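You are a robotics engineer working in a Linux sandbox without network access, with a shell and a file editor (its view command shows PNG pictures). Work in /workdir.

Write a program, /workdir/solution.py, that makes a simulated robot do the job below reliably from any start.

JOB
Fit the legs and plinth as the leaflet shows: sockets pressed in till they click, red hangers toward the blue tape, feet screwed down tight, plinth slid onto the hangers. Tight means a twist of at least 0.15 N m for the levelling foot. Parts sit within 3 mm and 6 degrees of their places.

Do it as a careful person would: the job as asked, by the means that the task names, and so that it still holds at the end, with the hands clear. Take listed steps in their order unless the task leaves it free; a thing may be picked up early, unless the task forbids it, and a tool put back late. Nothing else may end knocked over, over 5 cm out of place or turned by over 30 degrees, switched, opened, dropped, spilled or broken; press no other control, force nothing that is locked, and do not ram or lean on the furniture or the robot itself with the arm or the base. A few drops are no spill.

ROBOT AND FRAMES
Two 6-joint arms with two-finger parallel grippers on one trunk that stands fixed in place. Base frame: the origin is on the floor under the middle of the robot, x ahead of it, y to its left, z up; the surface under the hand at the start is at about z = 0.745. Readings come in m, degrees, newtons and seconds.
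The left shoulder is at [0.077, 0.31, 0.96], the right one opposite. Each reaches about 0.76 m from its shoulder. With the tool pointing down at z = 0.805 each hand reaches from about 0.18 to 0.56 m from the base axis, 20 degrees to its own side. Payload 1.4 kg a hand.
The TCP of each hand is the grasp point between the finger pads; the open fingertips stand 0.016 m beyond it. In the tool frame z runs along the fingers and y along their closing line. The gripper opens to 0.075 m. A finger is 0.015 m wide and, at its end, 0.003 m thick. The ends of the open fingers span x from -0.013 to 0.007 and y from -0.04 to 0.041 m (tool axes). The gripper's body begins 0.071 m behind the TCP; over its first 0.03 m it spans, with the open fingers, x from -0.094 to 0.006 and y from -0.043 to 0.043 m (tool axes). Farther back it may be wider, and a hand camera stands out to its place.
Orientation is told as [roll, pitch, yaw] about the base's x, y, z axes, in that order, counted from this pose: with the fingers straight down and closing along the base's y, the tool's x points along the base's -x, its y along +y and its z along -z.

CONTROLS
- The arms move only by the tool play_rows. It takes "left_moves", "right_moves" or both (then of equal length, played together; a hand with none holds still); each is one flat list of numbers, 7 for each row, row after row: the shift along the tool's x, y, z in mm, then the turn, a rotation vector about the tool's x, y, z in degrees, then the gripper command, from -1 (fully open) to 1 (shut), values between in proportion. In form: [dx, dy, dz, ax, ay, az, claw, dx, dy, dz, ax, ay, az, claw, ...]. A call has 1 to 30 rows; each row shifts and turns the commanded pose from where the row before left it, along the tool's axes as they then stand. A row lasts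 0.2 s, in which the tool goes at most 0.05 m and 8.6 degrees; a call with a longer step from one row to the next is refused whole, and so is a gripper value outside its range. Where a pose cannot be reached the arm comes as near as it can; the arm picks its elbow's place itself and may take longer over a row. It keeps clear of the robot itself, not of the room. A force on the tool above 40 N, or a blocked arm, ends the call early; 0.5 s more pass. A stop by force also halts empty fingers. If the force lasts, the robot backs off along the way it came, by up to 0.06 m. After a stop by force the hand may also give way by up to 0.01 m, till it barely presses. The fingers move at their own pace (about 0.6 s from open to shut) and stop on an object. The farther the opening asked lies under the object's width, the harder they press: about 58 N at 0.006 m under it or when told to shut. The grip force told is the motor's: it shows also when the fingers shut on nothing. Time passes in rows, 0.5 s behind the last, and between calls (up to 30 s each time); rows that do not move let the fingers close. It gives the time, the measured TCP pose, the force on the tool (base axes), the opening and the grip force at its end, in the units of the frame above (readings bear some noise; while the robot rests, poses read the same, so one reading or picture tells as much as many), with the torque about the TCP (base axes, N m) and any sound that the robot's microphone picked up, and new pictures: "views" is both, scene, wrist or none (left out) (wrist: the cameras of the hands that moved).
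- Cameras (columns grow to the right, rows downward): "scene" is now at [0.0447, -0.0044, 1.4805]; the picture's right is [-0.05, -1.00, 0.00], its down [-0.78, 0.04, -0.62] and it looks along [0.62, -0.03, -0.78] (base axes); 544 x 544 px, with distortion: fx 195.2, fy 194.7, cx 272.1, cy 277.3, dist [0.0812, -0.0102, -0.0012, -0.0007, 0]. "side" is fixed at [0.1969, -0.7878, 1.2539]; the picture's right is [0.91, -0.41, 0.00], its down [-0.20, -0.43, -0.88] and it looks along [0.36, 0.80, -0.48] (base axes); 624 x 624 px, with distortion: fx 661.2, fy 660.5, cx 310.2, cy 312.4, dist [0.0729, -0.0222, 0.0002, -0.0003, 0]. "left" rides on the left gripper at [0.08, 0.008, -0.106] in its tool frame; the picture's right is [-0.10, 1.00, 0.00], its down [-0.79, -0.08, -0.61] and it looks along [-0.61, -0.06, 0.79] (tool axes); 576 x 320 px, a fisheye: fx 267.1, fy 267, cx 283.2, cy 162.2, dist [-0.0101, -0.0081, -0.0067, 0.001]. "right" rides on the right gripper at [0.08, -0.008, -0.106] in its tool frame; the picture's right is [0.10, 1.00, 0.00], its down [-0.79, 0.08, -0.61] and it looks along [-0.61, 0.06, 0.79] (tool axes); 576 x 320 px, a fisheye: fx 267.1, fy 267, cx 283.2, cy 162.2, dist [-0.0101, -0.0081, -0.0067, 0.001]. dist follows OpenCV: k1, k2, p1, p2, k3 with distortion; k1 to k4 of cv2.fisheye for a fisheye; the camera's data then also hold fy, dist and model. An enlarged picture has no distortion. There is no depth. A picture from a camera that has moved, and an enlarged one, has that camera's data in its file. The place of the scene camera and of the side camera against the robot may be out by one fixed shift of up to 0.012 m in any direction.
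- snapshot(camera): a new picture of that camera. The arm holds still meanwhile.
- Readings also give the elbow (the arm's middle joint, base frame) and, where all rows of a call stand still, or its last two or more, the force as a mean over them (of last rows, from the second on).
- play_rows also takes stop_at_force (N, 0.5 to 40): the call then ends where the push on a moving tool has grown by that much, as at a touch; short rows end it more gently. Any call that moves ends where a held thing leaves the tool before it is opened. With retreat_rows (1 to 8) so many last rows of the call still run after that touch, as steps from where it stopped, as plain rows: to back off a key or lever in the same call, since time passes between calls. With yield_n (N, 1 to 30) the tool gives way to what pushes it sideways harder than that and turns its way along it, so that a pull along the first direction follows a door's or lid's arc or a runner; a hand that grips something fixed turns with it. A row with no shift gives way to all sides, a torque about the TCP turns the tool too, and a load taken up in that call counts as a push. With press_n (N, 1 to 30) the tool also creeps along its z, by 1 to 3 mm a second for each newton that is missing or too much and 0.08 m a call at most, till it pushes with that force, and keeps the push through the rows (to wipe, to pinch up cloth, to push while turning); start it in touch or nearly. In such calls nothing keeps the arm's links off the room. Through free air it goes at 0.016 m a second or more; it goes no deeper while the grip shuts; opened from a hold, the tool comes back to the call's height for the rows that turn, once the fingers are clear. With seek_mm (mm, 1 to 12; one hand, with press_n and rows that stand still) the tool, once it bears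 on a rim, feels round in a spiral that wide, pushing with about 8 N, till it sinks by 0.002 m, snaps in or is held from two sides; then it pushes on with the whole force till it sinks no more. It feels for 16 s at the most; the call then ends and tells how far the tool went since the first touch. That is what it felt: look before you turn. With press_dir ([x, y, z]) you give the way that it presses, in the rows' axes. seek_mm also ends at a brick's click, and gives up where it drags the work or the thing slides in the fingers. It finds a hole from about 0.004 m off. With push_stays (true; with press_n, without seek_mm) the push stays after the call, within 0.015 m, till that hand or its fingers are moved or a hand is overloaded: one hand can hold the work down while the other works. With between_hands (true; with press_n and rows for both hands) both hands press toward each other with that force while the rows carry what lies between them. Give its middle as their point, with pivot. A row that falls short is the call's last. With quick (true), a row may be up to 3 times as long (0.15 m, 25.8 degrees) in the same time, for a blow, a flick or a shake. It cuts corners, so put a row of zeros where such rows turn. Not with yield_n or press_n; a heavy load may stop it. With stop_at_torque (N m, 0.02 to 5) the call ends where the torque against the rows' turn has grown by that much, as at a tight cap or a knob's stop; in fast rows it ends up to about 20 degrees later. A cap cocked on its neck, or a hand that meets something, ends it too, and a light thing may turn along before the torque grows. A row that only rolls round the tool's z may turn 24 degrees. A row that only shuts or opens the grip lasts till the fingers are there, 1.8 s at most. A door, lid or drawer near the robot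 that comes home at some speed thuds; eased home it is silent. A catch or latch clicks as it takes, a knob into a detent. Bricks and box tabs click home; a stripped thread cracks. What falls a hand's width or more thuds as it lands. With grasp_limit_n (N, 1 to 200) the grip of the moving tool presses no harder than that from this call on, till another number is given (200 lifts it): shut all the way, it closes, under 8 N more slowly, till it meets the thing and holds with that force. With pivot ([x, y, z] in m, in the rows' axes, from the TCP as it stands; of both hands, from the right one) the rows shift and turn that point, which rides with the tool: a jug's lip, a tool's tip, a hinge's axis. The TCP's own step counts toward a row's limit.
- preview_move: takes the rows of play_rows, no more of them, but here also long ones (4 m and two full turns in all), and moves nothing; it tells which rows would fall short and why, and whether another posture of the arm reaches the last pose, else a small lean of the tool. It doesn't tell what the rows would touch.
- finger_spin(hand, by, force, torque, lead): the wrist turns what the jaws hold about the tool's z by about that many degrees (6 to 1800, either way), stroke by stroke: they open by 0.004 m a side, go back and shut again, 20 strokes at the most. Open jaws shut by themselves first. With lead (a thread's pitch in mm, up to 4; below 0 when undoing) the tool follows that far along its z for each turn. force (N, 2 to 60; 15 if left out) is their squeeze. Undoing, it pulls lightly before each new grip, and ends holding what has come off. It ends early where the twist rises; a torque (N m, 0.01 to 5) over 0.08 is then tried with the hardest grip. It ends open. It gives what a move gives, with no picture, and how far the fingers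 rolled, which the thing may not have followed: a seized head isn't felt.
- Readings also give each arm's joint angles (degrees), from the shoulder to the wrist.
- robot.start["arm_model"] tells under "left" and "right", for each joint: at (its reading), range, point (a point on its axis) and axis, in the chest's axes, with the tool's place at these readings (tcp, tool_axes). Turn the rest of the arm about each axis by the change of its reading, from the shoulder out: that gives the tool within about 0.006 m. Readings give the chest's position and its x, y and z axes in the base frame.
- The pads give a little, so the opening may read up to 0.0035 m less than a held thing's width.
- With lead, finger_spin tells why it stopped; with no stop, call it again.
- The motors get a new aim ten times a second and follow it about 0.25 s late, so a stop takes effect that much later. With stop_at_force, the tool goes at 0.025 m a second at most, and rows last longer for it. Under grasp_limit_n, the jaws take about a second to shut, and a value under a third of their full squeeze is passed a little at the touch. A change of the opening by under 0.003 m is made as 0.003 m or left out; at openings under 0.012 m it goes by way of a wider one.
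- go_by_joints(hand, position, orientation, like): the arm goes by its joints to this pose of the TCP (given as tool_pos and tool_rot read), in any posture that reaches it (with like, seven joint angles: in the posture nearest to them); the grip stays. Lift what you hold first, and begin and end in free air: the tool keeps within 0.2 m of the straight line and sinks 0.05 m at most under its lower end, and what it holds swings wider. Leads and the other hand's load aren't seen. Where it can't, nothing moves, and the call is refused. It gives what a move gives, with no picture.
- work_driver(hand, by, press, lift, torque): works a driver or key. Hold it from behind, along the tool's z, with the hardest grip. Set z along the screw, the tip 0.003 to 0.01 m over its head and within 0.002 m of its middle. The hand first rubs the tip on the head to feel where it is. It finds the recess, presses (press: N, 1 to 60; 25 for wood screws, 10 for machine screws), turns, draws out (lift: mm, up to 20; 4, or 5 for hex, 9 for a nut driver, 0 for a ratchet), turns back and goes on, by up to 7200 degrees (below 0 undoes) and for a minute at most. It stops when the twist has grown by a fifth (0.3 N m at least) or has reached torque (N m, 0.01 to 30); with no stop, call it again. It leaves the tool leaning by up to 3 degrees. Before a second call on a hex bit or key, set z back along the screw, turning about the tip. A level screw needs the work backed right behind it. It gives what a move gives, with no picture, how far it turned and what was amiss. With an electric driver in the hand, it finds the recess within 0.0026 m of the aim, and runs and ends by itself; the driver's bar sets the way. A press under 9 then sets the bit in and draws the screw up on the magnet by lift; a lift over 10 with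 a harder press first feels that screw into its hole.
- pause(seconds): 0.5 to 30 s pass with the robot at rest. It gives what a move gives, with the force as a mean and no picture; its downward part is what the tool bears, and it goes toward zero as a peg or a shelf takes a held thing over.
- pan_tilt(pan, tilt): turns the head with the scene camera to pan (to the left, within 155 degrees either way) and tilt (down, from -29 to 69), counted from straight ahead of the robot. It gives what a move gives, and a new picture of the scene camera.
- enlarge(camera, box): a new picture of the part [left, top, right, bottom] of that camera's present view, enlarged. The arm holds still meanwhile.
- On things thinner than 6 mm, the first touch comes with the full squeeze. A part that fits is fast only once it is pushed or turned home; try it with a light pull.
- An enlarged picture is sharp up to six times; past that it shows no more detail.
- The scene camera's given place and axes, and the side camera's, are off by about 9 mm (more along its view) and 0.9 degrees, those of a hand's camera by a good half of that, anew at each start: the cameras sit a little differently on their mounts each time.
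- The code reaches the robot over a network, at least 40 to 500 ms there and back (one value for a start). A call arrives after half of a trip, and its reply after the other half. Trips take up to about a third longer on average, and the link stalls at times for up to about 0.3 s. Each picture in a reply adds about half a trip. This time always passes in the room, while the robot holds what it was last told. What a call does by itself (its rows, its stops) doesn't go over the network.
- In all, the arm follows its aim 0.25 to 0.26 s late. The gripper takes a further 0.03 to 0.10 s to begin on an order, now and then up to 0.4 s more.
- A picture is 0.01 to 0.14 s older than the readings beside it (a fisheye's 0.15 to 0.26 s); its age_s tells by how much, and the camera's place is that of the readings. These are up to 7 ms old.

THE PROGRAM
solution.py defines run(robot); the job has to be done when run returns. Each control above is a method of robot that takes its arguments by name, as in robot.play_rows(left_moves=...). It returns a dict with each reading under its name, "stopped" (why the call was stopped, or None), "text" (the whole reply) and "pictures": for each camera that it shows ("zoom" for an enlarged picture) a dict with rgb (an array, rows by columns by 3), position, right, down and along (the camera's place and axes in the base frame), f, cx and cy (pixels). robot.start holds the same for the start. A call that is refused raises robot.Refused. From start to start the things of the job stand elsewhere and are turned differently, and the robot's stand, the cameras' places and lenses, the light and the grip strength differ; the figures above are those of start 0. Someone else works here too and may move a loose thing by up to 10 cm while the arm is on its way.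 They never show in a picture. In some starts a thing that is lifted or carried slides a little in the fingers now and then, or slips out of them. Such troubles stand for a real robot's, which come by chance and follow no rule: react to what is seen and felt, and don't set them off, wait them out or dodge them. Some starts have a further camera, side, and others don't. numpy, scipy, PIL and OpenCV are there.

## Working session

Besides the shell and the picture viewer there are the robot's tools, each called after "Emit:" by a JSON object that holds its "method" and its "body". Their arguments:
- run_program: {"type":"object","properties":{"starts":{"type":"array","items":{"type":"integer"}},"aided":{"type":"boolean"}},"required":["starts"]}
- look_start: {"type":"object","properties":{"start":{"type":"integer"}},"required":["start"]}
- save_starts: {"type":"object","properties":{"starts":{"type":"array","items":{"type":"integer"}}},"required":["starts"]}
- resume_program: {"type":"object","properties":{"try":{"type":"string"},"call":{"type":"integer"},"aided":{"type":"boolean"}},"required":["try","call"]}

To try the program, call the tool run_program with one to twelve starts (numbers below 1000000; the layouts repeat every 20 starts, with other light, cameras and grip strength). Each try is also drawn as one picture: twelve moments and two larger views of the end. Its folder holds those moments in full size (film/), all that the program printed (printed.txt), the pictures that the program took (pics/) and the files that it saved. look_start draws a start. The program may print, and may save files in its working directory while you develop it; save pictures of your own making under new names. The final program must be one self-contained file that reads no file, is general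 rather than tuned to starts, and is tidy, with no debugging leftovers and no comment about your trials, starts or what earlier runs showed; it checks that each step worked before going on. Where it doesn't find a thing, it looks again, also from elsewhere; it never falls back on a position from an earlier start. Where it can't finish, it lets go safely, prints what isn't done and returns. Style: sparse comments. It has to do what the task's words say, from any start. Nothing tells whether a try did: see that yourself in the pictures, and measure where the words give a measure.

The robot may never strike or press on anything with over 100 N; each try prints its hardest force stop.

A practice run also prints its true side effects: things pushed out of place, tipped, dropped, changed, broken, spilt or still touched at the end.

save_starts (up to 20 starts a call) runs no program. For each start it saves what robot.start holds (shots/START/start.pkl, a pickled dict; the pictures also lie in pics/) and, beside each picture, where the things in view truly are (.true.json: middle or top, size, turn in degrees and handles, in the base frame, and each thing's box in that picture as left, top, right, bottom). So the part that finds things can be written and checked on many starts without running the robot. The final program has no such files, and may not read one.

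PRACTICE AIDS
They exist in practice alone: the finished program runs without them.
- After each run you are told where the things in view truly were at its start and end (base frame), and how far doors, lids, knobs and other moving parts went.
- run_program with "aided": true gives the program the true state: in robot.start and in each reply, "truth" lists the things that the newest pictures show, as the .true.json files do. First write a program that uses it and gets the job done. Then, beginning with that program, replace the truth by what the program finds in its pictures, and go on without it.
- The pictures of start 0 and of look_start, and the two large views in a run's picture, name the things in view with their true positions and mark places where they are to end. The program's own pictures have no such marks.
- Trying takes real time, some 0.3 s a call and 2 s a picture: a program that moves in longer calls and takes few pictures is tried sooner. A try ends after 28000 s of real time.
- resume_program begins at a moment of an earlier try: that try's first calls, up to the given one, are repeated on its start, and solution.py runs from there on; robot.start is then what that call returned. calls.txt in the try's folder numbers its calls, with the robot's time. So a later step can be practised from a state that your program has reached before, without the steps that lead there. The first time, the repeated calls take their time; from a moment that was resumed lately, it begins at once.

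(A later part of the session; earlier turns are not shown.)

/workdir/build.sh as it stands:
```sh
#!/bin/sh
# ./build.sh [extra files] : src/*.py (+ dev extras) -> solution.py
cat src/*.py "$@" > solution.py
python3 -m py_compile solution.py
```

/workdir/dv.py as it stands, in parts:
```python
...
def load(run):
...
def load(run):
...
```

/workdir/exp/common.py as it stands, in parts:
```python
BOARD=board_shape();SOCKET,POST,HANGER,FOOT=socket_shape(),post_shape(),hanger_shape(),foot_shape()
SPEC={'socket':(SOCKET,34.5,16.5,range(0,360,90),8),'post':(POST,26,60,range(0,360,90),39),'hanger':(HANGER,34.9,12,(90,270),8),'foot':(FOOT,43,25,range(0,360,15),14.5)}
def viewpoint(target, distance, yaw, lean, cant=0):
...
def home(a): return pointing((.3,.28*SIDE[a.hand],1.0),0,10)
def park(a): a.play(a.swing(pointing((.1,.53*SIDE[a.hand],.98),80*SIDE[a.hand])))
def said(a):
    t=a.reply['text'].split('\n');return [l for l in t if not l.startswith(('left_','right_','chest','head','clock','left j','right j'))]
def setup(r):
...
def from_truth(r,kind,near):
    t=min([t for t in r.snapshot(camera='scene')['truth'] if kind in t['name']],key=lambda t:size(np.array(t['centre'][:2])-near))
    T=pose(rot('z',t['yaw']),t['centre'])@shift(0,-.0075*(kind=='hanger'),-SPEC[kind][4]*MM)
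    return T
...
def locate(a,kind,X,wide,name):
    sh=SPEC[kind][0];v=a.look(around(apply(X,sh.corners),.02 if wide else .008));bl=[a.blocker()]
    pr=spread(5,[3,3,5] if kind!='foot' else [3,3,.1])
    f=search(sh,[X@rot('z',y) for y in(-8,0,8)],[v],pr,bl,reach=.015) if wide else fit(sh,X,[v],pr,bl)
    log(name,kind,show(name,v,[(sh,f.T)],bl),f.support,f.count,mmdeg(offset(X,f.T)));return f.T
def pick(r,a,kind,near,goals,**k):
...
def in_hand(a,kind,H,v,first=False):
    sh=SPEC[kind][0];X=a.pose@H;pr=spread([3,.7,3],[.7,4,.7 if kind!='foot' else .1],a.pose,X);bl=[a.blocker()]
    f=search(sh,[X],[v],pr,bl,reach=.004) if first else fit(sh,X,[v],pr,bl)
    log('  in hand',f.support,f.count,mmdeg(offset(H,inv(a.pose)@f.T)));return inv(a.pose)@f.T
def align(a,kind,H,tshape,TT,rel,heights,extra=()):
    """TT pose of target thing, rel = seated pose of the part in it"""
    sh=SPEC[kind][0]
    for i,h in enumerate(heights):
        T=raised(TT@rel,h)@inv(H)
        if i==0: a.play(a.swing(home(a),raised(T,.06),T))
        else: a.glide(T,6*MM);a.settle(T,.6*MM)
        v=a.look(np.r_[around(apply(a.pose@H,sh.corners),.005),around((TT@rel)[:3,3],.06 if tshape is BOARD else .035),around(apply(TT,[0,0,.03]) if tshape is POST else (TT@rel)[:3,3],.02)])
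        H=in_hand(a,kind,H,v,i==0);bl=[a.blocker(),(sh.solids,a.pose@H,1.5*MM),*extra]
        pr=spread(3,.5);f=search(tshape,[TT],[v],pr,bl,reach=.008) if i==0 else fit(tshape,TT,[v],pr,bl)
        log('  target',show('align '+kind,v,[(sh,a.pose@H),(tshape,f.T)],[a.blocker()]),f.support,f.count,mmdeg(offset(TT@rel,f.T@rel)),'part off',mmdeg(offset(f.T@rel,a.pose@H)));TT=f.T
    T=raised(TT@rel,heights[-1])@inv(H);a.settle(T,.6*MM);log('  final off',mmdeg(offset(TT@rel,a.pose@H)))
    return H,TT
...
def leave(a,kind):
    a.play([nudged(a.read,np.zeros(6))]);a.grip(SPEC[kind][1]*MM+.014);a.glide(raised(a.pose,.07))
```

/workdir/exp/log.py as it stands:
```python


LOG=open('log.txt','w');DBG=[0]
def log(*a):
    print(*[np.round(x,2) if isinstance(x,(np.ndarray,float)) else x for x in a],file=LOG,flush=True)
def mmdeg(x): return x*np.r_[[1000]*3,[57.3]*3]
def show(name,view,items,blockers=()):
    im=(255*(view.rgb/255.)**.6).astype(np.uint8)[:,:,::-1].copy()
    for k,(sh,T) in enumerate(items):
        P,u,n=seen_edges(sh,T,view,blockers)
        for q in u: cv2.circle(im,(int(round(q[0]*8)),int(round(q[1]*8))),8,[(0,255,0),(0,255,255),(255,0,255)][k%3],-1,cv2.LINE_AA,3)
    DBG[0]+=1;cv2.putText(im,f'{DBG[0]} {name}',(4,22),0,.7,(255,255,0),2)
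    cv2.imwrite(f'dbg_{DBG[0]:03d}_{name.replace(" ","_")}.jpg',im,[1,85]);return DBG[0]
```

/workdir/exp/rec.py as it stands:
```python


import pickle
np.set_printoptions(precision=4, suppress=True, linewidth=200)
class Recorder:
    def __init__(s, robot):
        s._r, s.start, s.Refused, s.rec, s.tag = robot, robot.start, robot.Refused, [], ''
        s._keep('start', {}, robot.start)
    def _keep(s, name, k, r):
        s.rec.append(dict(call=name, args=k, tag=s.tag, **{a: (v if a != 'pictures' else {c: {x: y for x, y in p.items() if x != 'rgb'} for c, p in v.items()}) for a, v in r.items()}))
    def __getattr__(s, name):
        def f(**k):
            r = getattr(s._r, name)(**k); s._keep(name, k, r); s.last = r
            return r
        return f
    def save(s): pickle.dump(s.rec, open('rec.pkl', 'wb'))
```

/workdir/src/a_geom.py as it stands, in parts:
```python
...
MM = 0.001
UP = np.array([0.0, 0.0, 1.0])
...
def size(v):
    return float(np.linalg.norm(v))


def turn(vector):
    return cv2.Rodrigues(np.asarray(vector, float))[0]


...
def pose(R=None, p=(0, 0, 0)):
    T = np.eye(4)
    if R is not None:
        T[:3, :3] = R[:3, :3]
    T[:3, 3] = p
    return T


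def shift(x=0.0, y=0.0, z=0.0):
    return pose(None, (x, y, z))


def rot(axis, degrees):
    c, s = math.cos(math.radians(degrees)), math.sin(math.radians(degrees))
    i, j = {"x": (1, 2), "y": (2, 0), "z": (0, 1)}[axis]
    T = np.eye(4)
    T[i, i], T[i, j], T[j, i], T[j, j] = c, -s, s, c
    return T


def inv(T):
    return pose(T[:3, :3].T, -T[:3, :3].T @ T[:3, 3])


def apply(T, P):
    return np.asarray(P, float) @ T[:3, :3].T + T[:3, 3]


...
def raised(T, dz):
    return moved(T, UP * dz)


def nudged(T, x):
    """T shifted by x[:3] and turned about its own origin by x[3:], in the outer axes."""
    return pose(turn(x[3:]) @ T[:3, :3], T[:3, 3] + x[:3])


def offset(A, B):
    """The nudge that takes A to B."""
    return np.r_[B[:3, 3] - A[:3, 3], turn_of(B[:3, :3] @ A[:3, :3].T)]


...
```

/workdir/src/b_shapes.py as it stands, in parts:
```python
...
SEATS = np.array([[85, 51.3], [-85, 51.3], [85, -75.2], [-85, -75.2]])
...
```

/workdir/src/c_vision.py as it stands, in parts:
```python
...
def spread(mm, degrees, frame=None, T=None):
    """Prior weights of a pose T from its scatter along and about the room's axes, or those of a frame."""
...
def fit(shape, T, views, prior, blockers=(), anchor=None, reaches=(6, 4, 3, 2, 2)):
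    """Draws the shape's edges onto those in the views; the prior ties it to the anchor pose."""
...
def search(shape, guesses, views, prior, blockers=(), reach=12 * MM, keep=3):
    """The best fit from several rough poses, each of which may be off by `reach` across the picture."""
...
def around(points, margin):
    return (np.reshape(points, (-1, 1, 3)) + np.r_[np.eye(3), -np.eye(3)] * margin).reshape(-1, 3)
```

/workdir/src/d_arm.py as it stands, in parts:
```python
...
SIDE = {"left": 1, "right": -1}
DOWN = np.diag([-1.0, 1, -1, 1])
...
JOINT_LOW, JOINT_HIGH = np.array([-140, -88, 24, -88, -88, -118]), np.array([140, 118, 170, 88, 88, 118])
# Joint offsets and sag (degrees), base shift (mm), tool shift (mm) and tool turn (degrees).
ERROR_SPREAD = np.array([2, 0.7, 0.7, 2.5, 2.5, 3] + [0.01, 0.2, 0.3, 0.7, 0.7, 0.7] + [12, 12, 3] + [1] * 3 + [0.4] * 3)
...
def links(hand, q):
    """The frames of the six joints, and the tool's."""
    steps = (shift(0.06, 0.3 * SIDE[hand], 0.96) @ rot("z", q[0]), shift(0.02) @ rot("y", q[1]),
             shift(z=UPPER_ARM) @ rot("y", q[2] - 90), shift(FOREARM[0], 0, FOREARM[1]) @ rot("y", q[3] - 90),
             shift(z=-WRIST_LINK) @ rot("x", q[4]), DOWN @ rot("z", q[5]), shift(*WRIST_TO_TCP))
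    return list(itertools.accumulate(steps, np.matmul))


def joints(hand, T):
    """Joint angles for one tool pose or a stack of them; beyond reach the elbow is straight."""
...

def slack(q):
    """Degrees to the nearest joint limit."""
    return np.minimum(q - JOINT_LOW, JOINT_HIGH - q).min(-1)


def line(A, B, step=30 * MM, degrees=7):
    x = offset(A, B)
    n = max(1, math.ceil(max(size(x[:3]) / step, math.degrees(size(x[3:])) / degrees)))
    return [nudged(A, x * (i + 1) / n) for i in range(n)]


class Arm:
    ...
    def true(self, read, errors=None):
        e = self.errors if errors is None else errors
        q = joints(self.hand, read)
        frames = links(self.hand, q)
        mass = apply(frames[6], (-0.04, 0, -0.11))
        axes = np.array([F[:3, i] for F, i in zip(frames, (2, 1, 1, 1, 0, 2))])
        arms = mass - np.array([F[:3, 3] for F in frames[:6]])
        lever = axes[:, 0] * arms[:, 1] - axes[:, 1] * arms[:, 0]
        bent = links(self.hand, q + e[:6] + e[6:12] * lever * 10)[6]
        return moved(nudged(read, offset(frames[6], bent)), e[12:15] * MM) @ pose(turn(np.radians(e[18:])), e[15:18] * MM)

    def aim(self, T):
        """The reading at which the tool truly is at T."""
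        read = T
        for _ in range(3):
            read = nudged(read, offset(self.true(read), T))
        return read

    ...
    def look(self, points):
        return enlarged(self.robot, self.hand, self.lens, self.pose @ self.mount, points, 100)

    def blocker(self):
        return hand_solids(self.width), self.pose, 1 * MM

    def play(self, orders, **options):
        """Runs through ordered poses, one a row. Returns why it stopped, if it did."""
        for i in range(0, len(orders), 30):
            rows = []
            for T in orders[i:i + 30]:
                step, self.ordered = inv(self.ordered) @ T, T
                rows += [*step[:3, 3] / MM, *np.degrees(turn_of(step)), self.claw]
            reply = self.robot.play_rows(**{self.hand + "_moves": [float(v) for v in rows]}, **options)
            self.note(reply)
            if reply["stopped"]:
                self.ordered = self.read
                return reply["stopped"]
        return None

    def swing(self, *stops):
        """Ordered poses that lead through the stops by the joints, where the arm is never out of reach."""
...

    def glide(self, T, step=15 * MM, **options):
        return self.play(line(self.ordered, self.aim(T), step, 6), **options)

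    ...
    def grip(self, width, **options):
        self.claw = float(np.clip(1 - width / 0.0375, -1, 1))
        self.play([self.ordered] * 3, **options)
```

```bash
cd /workdir; cat runs/010_start18/log.txt | cut -c1-190; cat > sh.py <<'E'
import sys,glob,cv2,numpy as np
run=sys.argv[1];sel=sys.argv[2:]
fs=sorted(glob.glob(f'/workdir/runs/{run}/dbg_*.jpg'))
w=400;cols=4
if sel and sel[0].startswith('w'): w=int(sel[0][1:]);cols=1600//w;sel=sel[1:]
if sel:
    want=set()
    for s in sel:
        a=s.split('-');want|=set(range(int(a[0]),int(a[-1])+1))
    fs=[f for f in fs if int(f.split('dbg_')[1].split('_')[0]) in want]
ims=[cv2.imread(f) for f in fs];ims=[cv2.resize(i,(w,w),interpolation=cv2.INTER_AREA) for i in ims];cols=min(cols,len(ims))
while len(ims)%cols: ims.append(ims[0]*0)
cv2.imwrite('/tmp/a.png',np.vstack([np.hstack(ims[i:i+cols]) for i in range(0,len(ims),cols)]))
E
python3 sh.py 010_start18
```

```text
fingers 0.99 [-7.29  2.53  9.25]
board 0.88 [-1.71 -4.22  1.96 -1.08 -0.27  0.73]
board 0.87 [ 1.13 -1.87 -0.16 -0.39 -0.37  0.14]
board 0.92 [ 1.7   0.87  0.25 -0.32  0.61 -0.15]
board 0.87 [1.6  0.07 1.07 0.13 0.02 0.12]
board 0.96 [ 1.87 -1.54  1.15  0.03 -0.25  0.09]
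fingers 1.0 [-3.02  4.4  -0.85]
board 0.98 [-1.42 -2.62 -4.08 -1.52  0.73  1.52]
board 0.99 [-1.06 -0.48 -0.07 -0.23  0.02 -0.05]
board 1.0 [ 1.57 -2.05  0.23  0.09  0.44 -0.03]
board 0.99 [ 0.85 -0.82 -0.71  0.13  0.28 -0.32]
board 0.99 [ 1.16  1.22  0.25 -0.14 -0.2  -0.1 ]
choose socket (90, 45, np.float64(28.405000863284364))
hover socket 1 0.9 236 [ 2.75  2.17 -2.85  0.45 -0.15  0.32]
at socket 2 0.48 228 [-0.77  0.02  0.2   0.35  0.6  -0.48]
  off [-0.35  0.44  0.49  0.32  0.52 -0.66]
  width 33.1 55.3
  in hand 0.85 192 [-0.15 -0.07  0.48  0.09  0.87  0.33]
  target 3 1.0 87 [ 1.73 -1.13  1.99 -0.27 -0.16  0.18] part off [-1.13  1.08 33.83  0.26  1.06 -0.49]
  in hand 0.77 191 [ 0.51 -0.13 -0.68 -0.14  0.03  0.01]
  target 4 1.0 61 [-0.68 -1.21  1.21 -0.04 -0.   -0.14] part off [ 2.11 -0.31 17.21 -0.02 -0.43  0.42]
  final off [ 0.05  0.27 13.8   0.23 -0.02  0.11]
   step 3 off [ 0.19 -0.25 13.71  0.17 -0.13  0.14] lag [-1.19 -0.89 -0.58] F [ 1.46 -3.16  1.2 ]  
   step 3 off [ 0.53 -0.81 12.01  0.03 -0.23  0.09] lag [-1.49 -0.39 -1.88] F [ 4.27 -6.63  0.94]  
   step 3 off [ 0.44 -0.81  9.63  0.03 -0.23  0.09] lag [-1.39 -0.39 -2.48] F [ 1.79 -3.74  1.21]  
   step 3 off [ 1.31 -1.46  9.13 -0.1  -0.43  0.04] lag [-2.19  0.21 -4.98] F [ 2.6  -4.08  2.09]  
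   step 3 off [ 2.03 -0.33  8.58  0.19 -0.73  0.33] lag [-2.79 -0.79 -7.38] F [ 1.07 -2.53  3.32]  
   step 2 off [ 2.56 -0.45  7.88  0.19 -0.82  0.13] lag [-3.29 -0.69 -8.68] F [ 3.34 -6.01  2.62]  
   step 2 off [ 2.66 -0.35  7.68  0.19 -0.82  0.13] lag [ -3.39  -0.79 -10.48] F [ 1.85 -3.98  3.35]  
   step 2 off [ 2.56 -0.45  7.08  0.19 -0.82  0.13] lag [ -3.29  -0.69 -11.88] F [ 1.66 -3.97  3.99]  
   step 2 off [ 2.5  -0.61  6.6   0.26 -0.92  0.2 ] lag [ -3.19  -0.49 -13.38] F [-0.34 -1.76  4.85]  
   step 2 off [ 2.64 -0.49  6.22  0.33 -1.02  0.17] lag [ -3.29  -0.59 -14.98] F [ 1.71 -3.95  4.78]  
   step 2 off [ 2.94 -0.16  6.02  0.4  -1.02  0.25] lag [ -3.59  -0.89 -16.78] F [ 1.05 -3.81  5.84]  
   step 2 off [ 2.81  0.15  5.14  0.41 -1.22  0.24] lag [ -3.39  -1.19 -17.88] F [ 0.76 -4.41  6.29]  
   step 2 off [ 2.91  0.15  4.84  0.41 -1.22  0.24] lag [ -3.49  -1.19 -19.58] F [ 1.05 -3.87  7.02]  
   step 2 off [ 2.91  0.15  4.74  0.41 -1.22  0.24] lag [ -3.49  -1.19 -21.48] F [ 0.55 -3.42  6.91]  
   step 2 off [ 3.25  0.15  4.25  0.41 -1.32  0.24] lag [ -3.79  -1.19 -22.98] F [-0.41 -3.33  7.73]  
   step 2 off [ 3.39  0.28  4.07  0.48 -1.42  0.32] lag [ -3.89  -1.29 -24.78] F [-0.71 -2.96  7.81]  
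   step 2 off [ 3.7   0.37  3.6   0.7  -1.71  0.33] lag [ -4.09  -1.29 -26.28] F [-2.41 -1.51  8.54]  
   step 2 off [ 2.66 -1.02  3.62  0.76 -1.81  0.2 ] lag [ -2.99   0.11 -28.28] F [-1.95 -1.11  8.72]  
   step 2 off [ 3.68  0.32  3.13  0.83 -1.91  0.28] lag [ -3.99  -1.19 -29.78] F [-2.89 -0.55  9.73]  
   step 2 off [ 3.92  0.47  2.95  0.97 -2.    0.32] lag [ -4.19  -1.29 -31.58] F [-3.28  0.13 10.3 ]  
  in hand 0.82 192 [-0.49  0.04  0.48  0.15 -0.02  0.06]
seated socket 6 0.42 233 [ 0.46 -0.16 -0.2  -0.82  0.57 -0.1 ]
choose post (180, 45, np.float64(18.87283171745551))
hover post 7 0.96 141 [ 1.27  1.6  -1.66  0.41  0.05  0.47]
at post 8 0.62 158 [ 0.9  -0.83 -0.   -0.02 -0.39  0.54]
  off [ 0.88 -0.58  0.99  0.07 -0.61  0.33]
  width 25.5 55.7
  in hand 0.95 141 [ 0.82 -0.71 -1.52  0.57  3.17 -0.43]
  target 9 0.63 150 [-1.14 -0.91  4.87  0.7  -0.25  0.11] part off [-3.26  0.94 32.63 -1.05  4.17 -0.2 ]
  in hand 0.94 141 [0.06 0.01 0.01 0.03 0.06 0.16]
  target 10 0.52 159 [ 3.9  -1.01 -3.35  0.03  0.08  0.3 ] part off [-4.16  1.21 30.34  0.17  0.16 -0.51]
  final off [-1.1  -1.22 26.61  0.05 -0.05 -0.26]
   step 3 off [-0.42 -0.1  24.62  0.05 -0.15 -0.16] lag [ 0.26 -0.27 -0.82] F [-0.2  -0.76  0.51]  
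   step 3 off [-0.32  0.22 22.14  0.05 -0.15 -0.06] lag [ 0.16 -0.57 -1.32] F [-0.86  0.75  0.11]  
   step 3 off [-0.32  0.1  18.86  0.11 -0.15 -0.08] lag [ 0.16 -0.37 -1.02] F [-2.66  2.92  0.11]  
   step 3 off [-0.23  0.3  16.06  0.11 -0.15 -0.08] lag [ 0.06 -0.57 -1.22] F [-2.88  3.54  0.  ]  
   step 3 off [-0.22  0.14 14.28  0.05 -0.25 -0.06] lag [ 0.16 -0.47 -2.42] F [-1.12  1.14 -0.01]  
   step 3 off [-0.12  0.15  9.71  0.24 -0.15 -0.04] lag [-0.04 -0.27 -0.82] F [-1.54  0.8   0.52]  
   step 3 off [ 0.17  0.05  7.02  0.24 -0.15 -0.04] lag [-0.34 -0.17 -1.12] F [-0.9   0.58  0.69]  
   step 3 off [ 0.58  0.16  5.74  0.24 -0.25 -0.04] lag [-0.64 -0.27 -2.82] F [-1.39  0.89  2.  ]  
   step 3 off [ 0.6  -0.24  5.56  0.24 -0.35 -0.04] lag [-0.54  0.13 -5.62] F [-2.28  1.61  3.37]  
   step 3 off [ 0.89  0.02  5.46  0.31 -0.35 -0.06] lag [-0.84 -0.07 -8.52] F [-0.99 -0.84  4.43]  
   step 2 off [ 1.22  0.28  5.31  0.44 -0.55 -0.01] lag [ -0.94  -0.17 -10.32] F [-1.42 -0.48  4.87]  
   step 2 off [ 1.31  0.32  5.1   0.37 -0.55  0.01] lag [ -1.04  -0.27 -12.12] F [-2.56  1.22  4.92]  
   step 2 off [ 1.43  0.28  5.02  0.44 -0.65 -0.01] lag [ -1.04  -0.17 -14.02] F [-2.57  1.63  4.82]  
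   step 2 off [ 1.53  0.28  4.72  0.44 -0.65 -0.01] lag [ -1.14  -0.17 -15.72] F [-2.23  0.38  6.16]  
   step 2 off [ 1.54  0.23  4.74  0.38 -0.85  0.01] lag [ -0.94  -0.17 -17.72] F [-2.87  1.06  5.46]  
   step 2 off [ 1.74  0.33  4.64  0.38 -0.85  0.01] lag [ -1.14  -0.27 -19.62] F [-3.52  2.26  6.02]  
   step 2 off [ 1.77  0.22  4.49  0.44 -1.05  0.08] lag [ -0.94  -0.07 -21.42] F [-2.75  0.8   6.88]  
   step 2 off [ 1.99  0.14  4.02  0.57 -1.25 -0.07] lag [ -0.94   0.13 -22.92] F [-3.8   1.47  7.31]  
   step 2 off [ 1.91  0.15  3.95  0.57 -1.45 -0.07] lag [ -0.64   0.13 -24.82] F [-5.11  2.75  7.18]  
   step 2 off [ 2.01  0.15  3.85  0.57 -1.45 -0.07] lag [ -0.74   0.13 -26.72] F [-4.32  2.    7.56]  
  in hand 0.66 63 [ 0.83  0.25 -1.07 -0.18  0.49  0.17]
seated post 12 0.42 143 [-2.57  1.23  1.29  1.12 -0.18  3.56]
choose foot (0, 15, np.float64(-5.020728451986656))
hover foot 13 0.97 133 [ 0.74 -1.13  0.12  0.01 -0.05 -8.  ]
at foot 14 0.44 132 [-0.24 -0.09 -0.01 -0.15  0.23  0.  ]
  off [0.84 0.04 0.32 0.13 0.03 0.02]
  width 42.6 55.9
  in hand 0.99 118 [ 1.11 -0.06 -0.47  0.01  0.13 -0.  ]
  target 15 0.8 164 [-3.36 -4.84  1.71  0.58 -0.38 -0.09] part off [-16.79 -18.26  99.53  -0.48   0.3   -2.04]
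  in hand 0.96 118 [-0.53  0.03  0.66 -0.09 -0.27  0.  ]
  target 16 0.64 116 [-1.01 -0.66  1.83  0.19 -0.1   0.06] part off [ 1.7   1.59 18.05  0.23 -0.29  0.03]
  final off [-1.06  1.72 19.39  0.06  0.19  0.15]
   step 2 off [ 0.14  0.86 19.81  0.16  0.02  0.05] lag [ 20.27  21.38 -60.59] F [-1.79  0.09 -0.45]  
   step 2 off [ 0.13  1.06 17.91  0.16  0.02  0.05] lag [ 20.27  21.18 -60.69] F [3.35 2.31 0.9 ]  
   step 2 off [ 0.03  0.63 14.59 -0.06  0.01 -0.  ] lag [ 20.37  21.48 -59.39] F [1.71 1.68 0.13]  
   step 2 off [ 1.59  0.76 12.92  0.01 -0.3  -0.03] lag [ 18.97  21.38 -59.69] F [2.9  2.09 1.45]  
   step 2 off [ 1.59  0.65 12.82  0.01 -0.3  -0.03] lag [ 18.97  21.48 -61.59] F [0.95 1.21 1.74]  
   step 2 off [ 1.43  0.98 12.73  0.06 -0.39  0.07] lag [ 19.17  21.18 -63.49] F [2.51 1.48 2.47]  
   step 2 off [ 1.3   0.83 12.65  0.16 -0.56  0.07] lag [ 19.37  21.38 -65.39] F [1.47 1.4  2.59]  
   step 2 off [ 1.24  0.55 12.46  0.21 -0.64 -0.03] lag [ 19.47  21.68 -67.19] F [2.86 2.02 3.73]  
   step 2 off [ 1.14  1.06 12.46  0.21 -0.64  0.07] lag [ 19.57  21.18 -69.19] F [3.04 1.93 5.14]  
   step 2 off [ 1.24  0.75 12.27  0.23 -0.86  0.05] lag [ 19.57  21.48 -70.99] F [2.09 1.71 4.59]  
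   step 2 off [ 1.38  0.47 11.88  0.28 -0.95 -0.05] lag [ 19.47  21.78 -72.59] F [2.36 1.69 5.21]  
   step 2 off [ 1.2   0.44 11.81  0.43 -1.2  -0.05] lag [ 19.77  21.88 -74.49] F [0.46 1.21 4.63]  
   step 2 off [ 1.3   0.44 11.71  0.43 -1.2  -0.05] lag [ 19.67  21.88 -76.39] F [0.9  0.91 5.94]  
   step 2 off [ 1.29  0.75 11.71  0.43 -1.2   0.05] lag [ 19.67  21.58 -78.39] F [-3.1  -0.24  4.53]  
   step 2 off [ 1.23  0.67 11.52  0.48 -1.29 -0.05] lag [ 19.77  21.68 -80.19] F [2.4  1.74 8.06]  
   step 2 off [ 1.27  0.9  11.23  0.53 -1.37  0.05] lag [ 19.77  21.48 -81.89] F [0.08 1.11 8.05]  
  in hand 0.98 116 [-0.45  0.08  0.25 -0.06 -0.76  0.  ]
```

View /tmp/a.png

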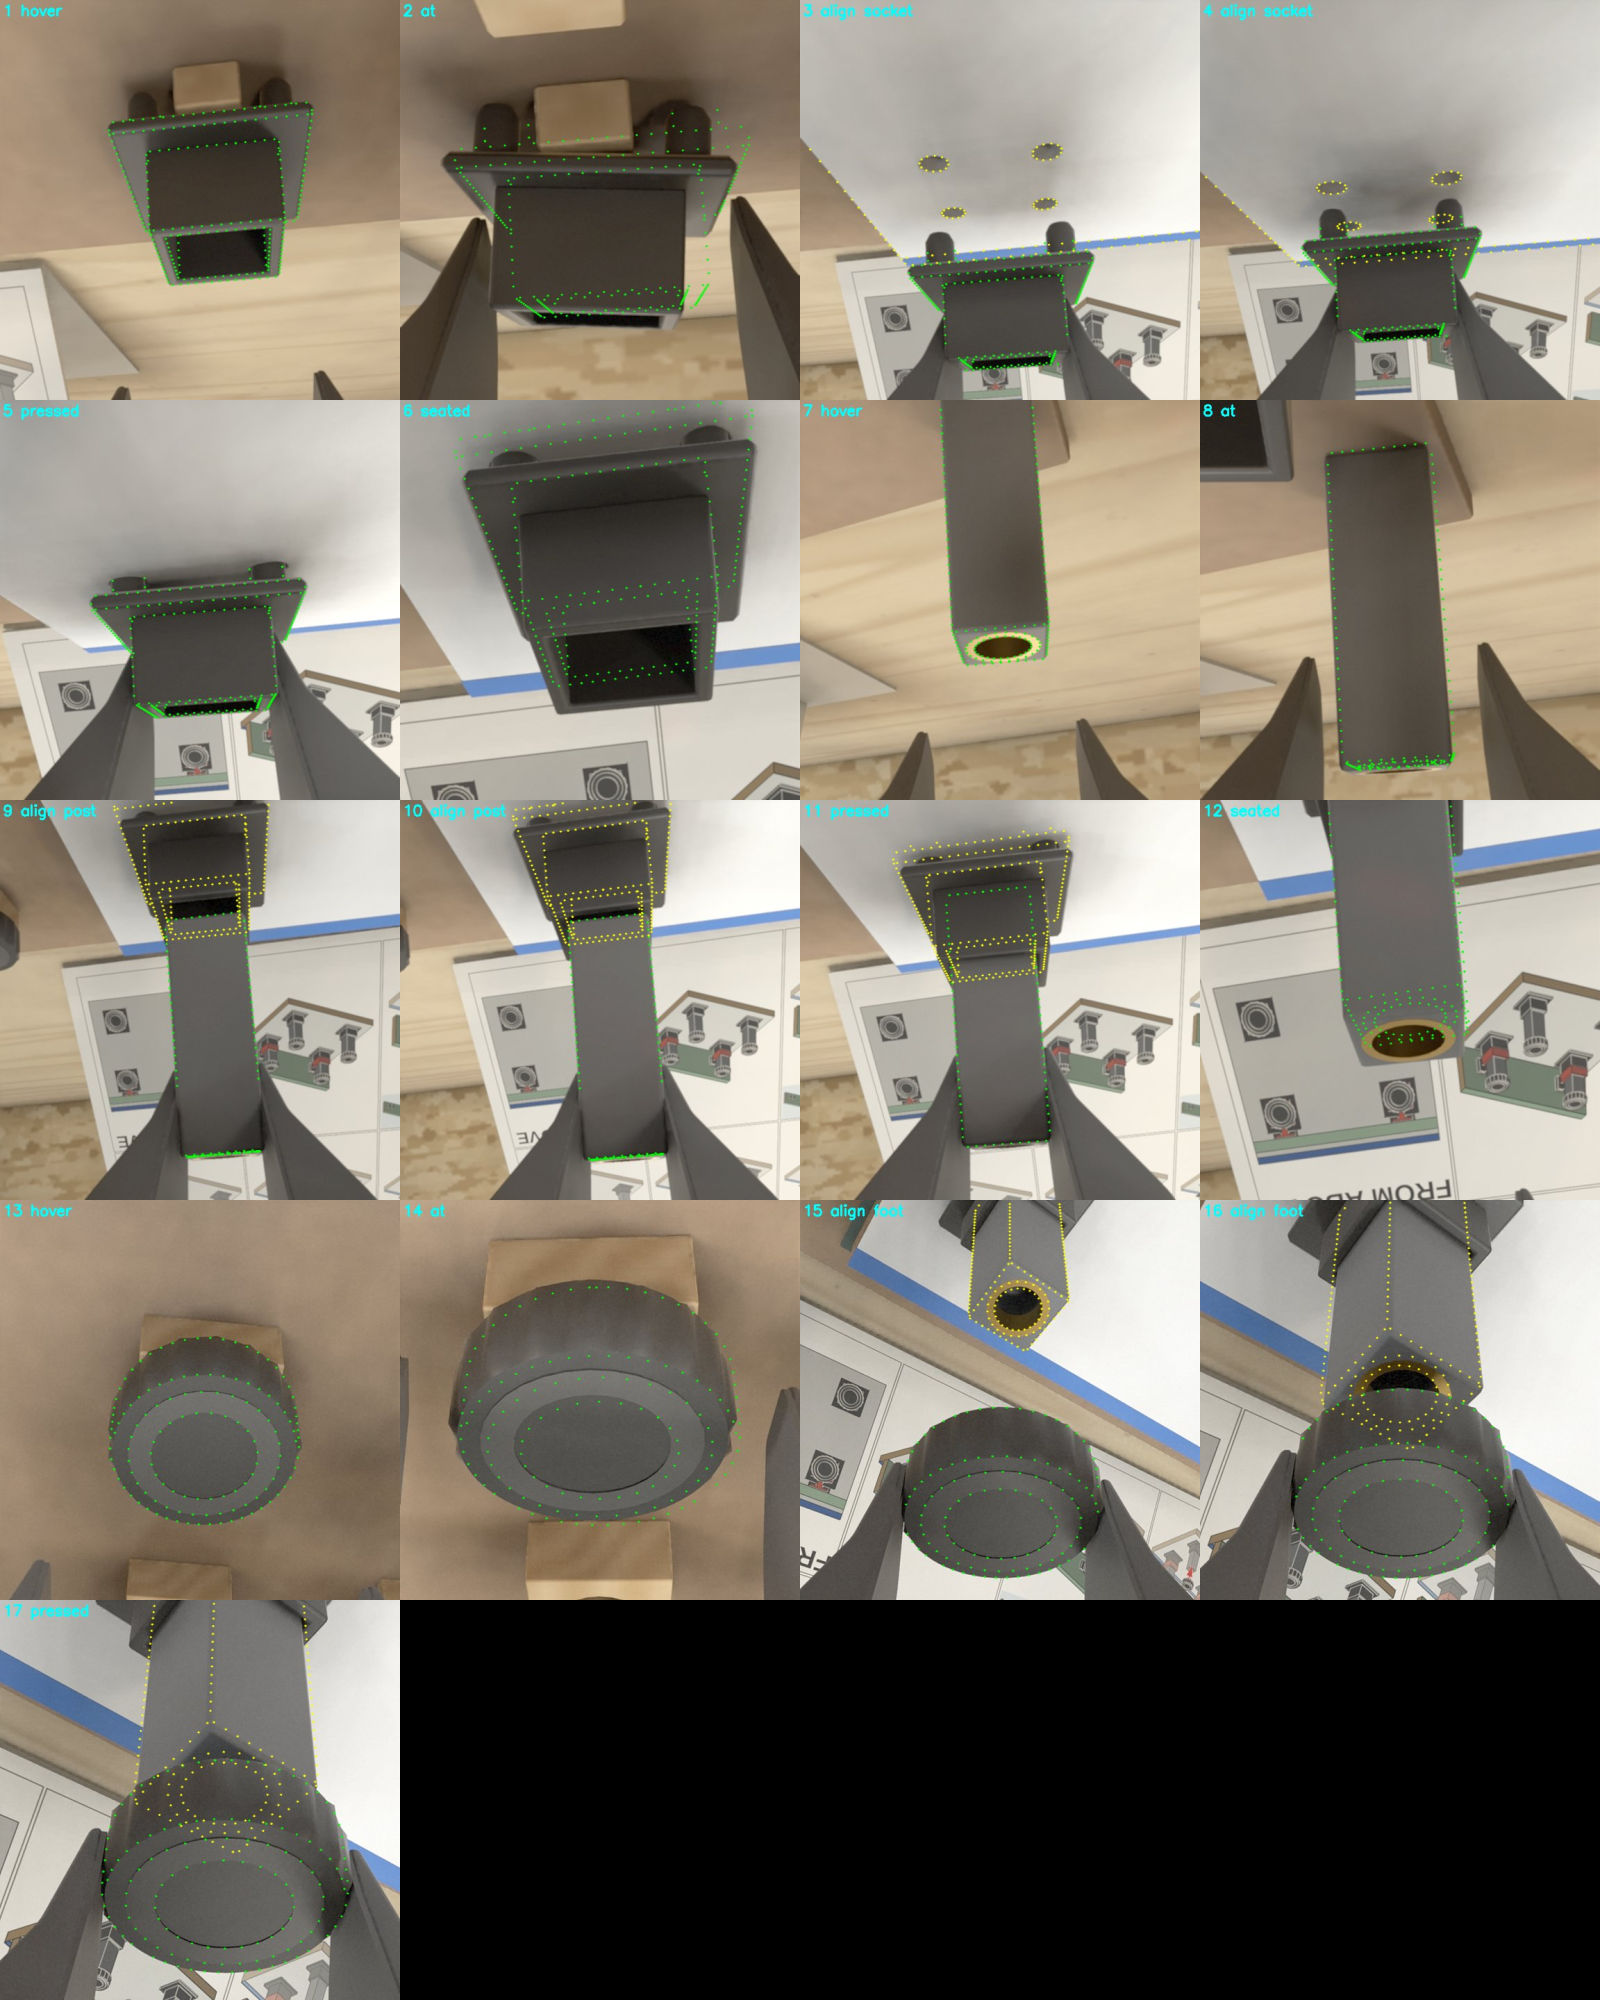

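```bash
cd /workdir
cat > t14.py <<'E'
from dv import *
rec=pickle.load(open('runs/010_start18/rec.pkl','rb'))
def jac(h,q):
    F=links(h,q);ax=np.array([f[:3,i] for f,i in zip(F,(2,1,1,1,0,2))]);p=np.array([f[:3,3] for f in F[:6]])
    return np.c_[np.cross(ax,F[6][:3,3]-p),ax]
rd=lambda r,h: pose(Rotation.from_euler('xyz',r[h+'_tool_rot'],degrees=True).as_matrix(),r[h+'_tool_pos'])@DOWN
cmd={h:rd(rec[0],h) for h in SIDE};D=[]
for i,r in enumerate(rec):
    if r['call']!='play_rows': continue
    h='left' if 'left_moves' in r['args'] else 'right'
    for row in np.reshape(r['args'][h+'_moves'],(-1,7)): cmd[h]=cmd[h]@pose(turn(np.radians(row[3:6])),row[:3]*MM)
    T=rd(r,h);q=joints(h,T);dq=joints(h,cmd[h])-q
    tau=jac(h,q)@np.r_[r.get(h+'_mean force',r[h+'_ft_force']),r[h+'_ft_torque']]
    extra=[l for l in r['text'].split('\n') if not l.startswith(('left_','right_','chest','head','clock','left j','right j'))]
    if extra or r['stopped']: print(i,r['stopped'],extra)
    if size(offset(T,cmd[h])[:3])>.05: break
    D.append(np.r_[np.radians(dq),tau])
D=np.array(D)
for j in range(6):
    k=-(D[:,j]@D[:,6+j])/(D[:,j]@D[:,j]);print(j,'k',round(k,1),'resid',np.std(D[:,6+j]+k*D[:,j]).round(2),'dq pct',np.degrees(np.percentile(np.abs(D[:,j]),[25,50,75,100])).round(2),'tau',np.percentile(np.abs(D[:,6+j]),[25,50,75,100]).round(2))
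E
python3 t14.py
```

```text
146 None ['right hand out of reach, approached as far as the arm can: row 5 (row 5: joint 4 at its end (1 is at the shoulder); short by 0.029 m and 2.0 degrees)']
0 k 34.6 resid 0.4 dq pct [0.03 0.08 0.15 0.78] tau [0.1  0.29 0.49 1.23]
1 k 93.9 resid 0.78 dq pct [0.16 0.34 0.63 2.88] tau [0.23 0.61 1.22 4.13]
2 k 48.4 resid 0.88 dq pct [0.12 0.5  0.91 1.85] tau [0.43 0.87 1.35 2.37]
3 k 0.5 resid 0.66 dq pct [0.16 0.43 1.1  2.93] tau [0.12 0.35 0.74 1.77]
4 k 10.3 resid 0.17 dq pct [0.12 0.23 0.57 2.05] tau [0.05 0.14 0.22 0.53]
5 k 13.5 resid 0.11 dq pct [0.07 0.15 0.29 0.81] tau [0.04 0.08 0.16 0.32]
```

```bash
cd /workdir; cat >> t14.py <<'E'
np.set_printoptions(precision=2)
idx=np.where(np.abs(D[:,1])>math.radians(.9))[0]
for i in idx[::3]: print(i,np.degrees(D[i,:6]),D[i,6:])
r=[r for r in rec if r['call']=='play_rows'][idx[12]];print(r['text'])
E
python3 t14.py | tail -38
```

```text
146 None ['right hand out of reach, approached as far as the arm can: row 5 (row 5: joint 4 at its end (1 is at the shoulder); short by 0.029 m and 2.0 degrees)']
0 k 34.6 resid 0.4 dq pct [0.03 0.08 0.15 0.78] tau [0.1  0.29 0.49 1.23]
1 k 93.9 resid 0.78 dq pct [0.16 0.34 0.63 2.88] tau [0.23 0.61 1.22 4.13]
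2 k 48.4 resid 0.88 dq pct [0.12 0.5  0.91 1.85] tau [0.43 0.87 1.35 2.37]
3 k 0.5 resid 0.66 dq pct [0.16 0.43 1.1  2.93] tau [0.12 0.35 0.74 1.77]
4 k 10.3 resid 0.17 dq pct [0.12 0.23 0.57 2.05] tau [0.05 0.14 0.22 0.53]
5 k 13.5 resid 0.11 dq pct [0.07 0.15 0.29 0.81] tau [0.04 0.08 0.16 0.32]
38 [-0.01  1.05  1.1  -1.64 -0.91 -0.33] [-0.01 -2.02 -0.88 -0.02  0.14  0.1 ]
41 [-0.01  1.65  0.92 -1.95 -1.11 -0.4 ] [-0.22 -3.22 -1.5  -0.15  0.23  0.1 ]
44 [ 0.01  2.19  1.03 -2.48 -1.33 -0.45] [-0.48 -3.33 -1.19  0.2   0.24  0.16]
47 [ 0.17  2.75  0.88 -2.65 -1.87 -0.77] [-0.27 -3.96 -0.97  0.6   0.48  0.27]
83 [ 0.1   1.33  1.72 -2.73 -0.75 -0.26] [-0.4  -3.12 -1.36  0.03  0.2   0.14]
86 [ 0.32  2.03  1.3  -2.57 -1.28 -0.57] [-0.78 -3.57 -1.35  0.23  0.22  0.16]
clock: 163.7
left_tool_pos: [0.5153, -0.0978, 0.8488]
left_tool_rot: [-0.2, -49.7, 0.1]
left_ft_force: [-2.4, 1.3, 5.5]
left_mean force: [-2.42, 1.36, 6.22]
left_ft_torque: [0.06, 0.23, -0.06]
left_width: 0.0253
left_grip_force: 56.1
left_joint angles: [48.1, 57.3, 0.0, 59.1, 25.3, 124.5, 35.8]
left_elbow: [0.2222, 0.12, 1.103]
right_tool_pos: [0.104, -0.5218, 0.9809]
right_tool_rot: [-0.2, 1.4, -78.3]
right_ft_force: [0.4, -0.2, -0.8]
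right_mean force: [0.14, 0.24, 0.06]
right_ft_torque: [-0.01, 0.02, 0.02]
right_width: 0.075
right_grip_force: 0.0
right_joint angles: [-78.6, 0.8, 0.0, 103.9, 76.8, 90.2, -0.3]
right_elbow: [0.0652, -0.3231, 1.224]
left joints allow a turn about the tool's z of: [160.0, -80.0]
chest position: [-0.0002, 0.0, 0.9601]
chest axes: [[1.0, 0.0, 0.0002], [0.0, 1.0, -0.0001], [-0.0002, 0.0001, 1.0]]
head pan, tilt: [1.7, 60.8]
```

```bash
cd /workdir; python3 - <<'E'
s=open('src/d_arm.py').read()
s=s.replace('''def slack(q):''','''def joint_axes(frames):
    return np.array([F[:3, i] for F, i in zip(frames, (2, 1, 1, 1, 0, 2))]), np.array([F[:3, 3] for F in frames[:6]])


def torques(frames, force, at, twist=(0, 0, 0)):
    """What each joint has to give for a force through a point of the tool, and a twist."""
    axes, points = joint_axes(frames)
    return (axes * (np.cross(apply(frames[6], at) - points, force) + twist)).sum(1)


def slack(q):''')
a=s.index("        mass = apply(");b=s.index("        bent = links(")
s=s[:a]+"        lever = torques(frames, UP, (-0.04, 0, -0.11))\n"+s[b:]
s=s.replace('''# Joint offsets''','''STIFFNESS = np.array([80, 80, 80, 9.5, 9.5, 9.5])
# Joint offsets''')
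s=s.replace('''            if reply["stopped"]:
                self.ordered = self.read
                return reply["stopped"]
''','''            if reply["stopped"] or "out of reach" in reply["text"]:
                self.ordered = self.read
                return reply["stopped"] or "out of reach"
''')
s=s.replace('''    def glide(''','''    def pushing(self, order, force, at=(0, 0, 0), twist=(0, 0, 0)):
        """The order under which the soft joints, held at `order`, give just this force and twist."""
        q = joints(self.hand, order)
        return links(self.hand, q + np.degrees(torques(links(self.hand, q), force, at, twist) / STIFFNESS))[6]

    def glide(''')
s=s.replace("points, 100)","points, 190)")
open('src/d_arm.py','w').write(s)
s=open('exp/common.py').read()
s=s.replace("if wide else fit(sh,X,[v],pr,bl)","if wide else search(sh,[X],[v],pr,bl,reach=.006)")
s=s.replace("if i==0 else fit(tshape,TT,[v],pr,bl)","if i==0 else search(tshape,[TT],[v],pr,bl,reach=.004)")
s=s.replace("if first else fit(sh,X,[v],pr,bl)","if first else search(sh,[X],[v],pr,bl,reach=.002)")
s=s.replace("(POST,26,60,","(POST,26,48,")
s=s.replace("a.play([nudged(a.read,np.zeros(6))]);","a.play(line(a.ordered,a.read));")
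s+='''
def press(a,H,goal,forces):
    base=nudged(a.ordered,offset(a.pose,goal@inv(H)));at=H[:3,3]
    a.play(line(a.ordered,base,4*MM)+[base]*2);f0=a.force.copy();last=0
    log('   down',mmdeg(offset(goal,a.pose@H)),said(a) or '')
    for F in forces:
        st=a.play([a.pushing(base,-UP*f,at) for f in np.linspace(last,F,2+int(abs(F-last)/3))[1:]]+[a.pushing(base,-UP*F,at)]*2);last=F
        log('   F',F,'off',mmdeg(offset(goal,a.pose@H)),'lag',offset(a.read,a.ordered)[:3]/MM,'F',a.force-f0,st or '',said(a) or '')
        if st: break
def tr(r,kind,near):
    t=min([t for t in r.snapshot(camera='side')['truth'] if kind in t['name']],key=lambda t:size(np.array(t['centre'][:2])-near[:2]))
    return t['centre'],t['yaw'],t['tilt']
'''
open('exp/common.py','w').write(s)
E
cat > exp/e7.py <<'E'
def run(robot):
    r=Recorder(robot)
    try: go(r)
    finally: r.save()
def go(r):
    arms,B=setup(r);L,R=arms['left'],arms['right']
    seat=shift(*SEATS[0]*MM)
    sym=lambda T:[T@rot('z',y) for y in range(0,360,90)]
    H,Y=pick(r,L,'socket',[.56,.30],sym(B@seat));rel=inv(B)@Y
    H,B1=align(L,'socket',H,BOARD,B,rel,[.035,.014])
    press(L,H,B1@rel,[5,10,15,20,25,30,0])
    v=L.look(around((B1@rel)[:3,3],.05));H=in_hand(L,'socket',H,v);show('pressed',v,[(SOCKET,L.pose@H)])
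    leave(L,'socket');S=locate(L,'socket',B1@rel,False,'seated');log(tr(r,'socket',S[:3,3]))
    H,Y=pick(r,L,'post',[.586,.393],sym(S@shift(z=.004)));rel=inv(S)@Y
    H,S1=align(L,'post',H,SOCKET,S,rel,[.04,.027])
    press(L,H,S1@rel,[5,15,25,0])
    leave(L,'post');locate(L,'post',S1@rel,False,'seated');L.play(L.swing(home(L)));park(L)
    P=from_truth(r,'post',S[:2,3]);log(tr(r,'post',S[:3,3]))
    H,Y=pick(r,R,'foot',[.474,-.206],[P@shift(z=.064)@rot('z',y) for y in range(0,360,15)],leans=[30]);rel=inv(P)@Y
    H,P1=align(R,'foot',H,POST,P,rel,[.035,.02])
    press(R,H,raised(P1@rel,.010),[4,0]);log(tr(r,'foot',S[:3,3]))
    R.play(line(R.ordered,R.read));C=(R.pose@H)[:3,3];T0=R.pose
    about=lambda T,d: pose(None,C)@rot('z',d)@pose(None,-C)@T
    log([(d,round(slack(joints('right',about(T0,d))))) for d in range(-120,121,30)])
    X=R.pose@H;A=32
    for k in range(26):
        t0=np.array(R.reply['right_ft_torque'])
        st=R.play([R.pushing(R.aim(about(T0,d)),-UP*3) for d in np.arange(A if k else 0,-A-1,-8)])
        log('   turned',st,R.width*1000,R.force,np.array(R.reply['right_ft_torque']),mmdeg(offset(R.read,R.ordered)),said(R),tr(r,'foot',S[:3,3]))
        R.glide(about(T0,-A));R.grip(.054)
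        R.play([R.aim(about(T0,d)) for d in np.arange(-A,A+1,8)])
        v=R.look(around(apply(P1,[0,0,.075]),.045));bl=[R.blocker()]
        f=search(FOOT,[X],[v],spread(3,[2,2,.1]),bl,reach=.005);X=f.T;g=search(POST,[P1],[v],spread(3,.5),bl+[(FOOT.solids,X,MM)],reach=.005)
        log('stroke',k,show('stroke',v,[(FOOT,X),(POST,g.T)],bl),f.support,g.support,mmdeg(offset(g.T@rel,X))[:5])
        T0=raised(T0,X[2,3]-C[2]);C=np.r_[C[:2],X[2,3]]
        R.glide(about(T0,A));R.grip(0,grasp_limit_n=15)
    leave(R,'foot')
E
./build.sh exp/rec.py exp/log.py exp/common.py exp/e7.py
```

```text
(no output)
```

Emit:
{"method": "run_program", "body": {"starts": [18], "aided": true}}

```text
start 18: the program ran to its end; ended at 507 s after 344 calls; force stops 0; side effects: none; picture: runs/011_start18/film.png
truly, at the start (base frame, m): upturned unit floor middle [0.473, -0.005, 0.765], turned -91.0 degrees; square leg post middle [0.339, 0.39, 0.793], turned 134.0 degrees; square leg post middle [0.39, 0.442, 0.784], turned 133.0 degrees; square leg post middle [0.586, 0.393, 0.793], turned 164.0 degrees; square leg post middle [0.304, -0.033, 0.793], turned 73.0 degrees; plinth hanger middle [0.295, 0.027, 0.76], turned -155.0 degrees; plinth hanger middle [0.342, -0.32, 0.762], turned -159.0 degrees; short plinth middle [0.45, -0.386, 0.798], turned 179.0 degrees; knock in leg socket middle [0.56, 0.303, 0.773], turned -91.0 degrees; knock in leg socket middle [0.373, 0.207, 0.772], turned -159.0 degrees; knock in leg socket middle [0.379, 0.291, 0.772], turned 0.0 degrees; knock in leg socket middle [0.501, 0.392, 0.772], turned -25.0 degrees; levelling foot middle [0.554, -0.207, 0.769], turned -91.0 degrees; levelling foot middle [0.598, -0.319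, 0.768], turned 149.0 degrees; levelling foot middle [0.474, -0.206, 0.769], turned -91.0 degrees; levelling foot middle [0.511, -0.33, 0.768], turned 158.0 degrees
truly, at the end (base frame, m): upturned unit floor middle [0.474, -0.007, 0.765], turned -91.0 degrees; square leg post middle [0.339, 0.39, 0.793], turned 134.0 degrees; square leg post middle [0.39, 0.442, 0.784], turned 133.0 degrees; square leg post middle [0.489, -0.053, 0.79], turned 145.0 degrees; square leg post middle [0.304, -0.033, 0.793], turned 73.0 degrees; plinth hanger middle [0.295, 0.027, 0.76], turned -155.0 degrees; plinth hanger middle [0.342, -0.32, 0.762], turned -159.0 degrees; short plinth middle [0.45, -0.386, 0.798], turned 179.0 degrees; knock in leg socket middle [0.574, 0.304, 0.773], turned -93.0 degrees; knock in leg socket middle [0.373, 0.207, 0.772], turned -159.0 degrees; knock in leg socket middle [0.379, 0.291, 0.772], turned 0.0 degrees; knock in leg socket middle [0.501, 0.392, 0.772], turned -25.0 degrees; levelling foot middle [0.554, -0.207, 0.769], turned -91.0 degrees; levelling foot middle [0.598, -0.319, 0.768], turned 149.0 degrees; levelling foot middle [0.448, -0.025, 0.795], turned -120.0 degrees; levelling foot middle [0.511, -0.33, 0.768], turned 158.0 degrees
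```

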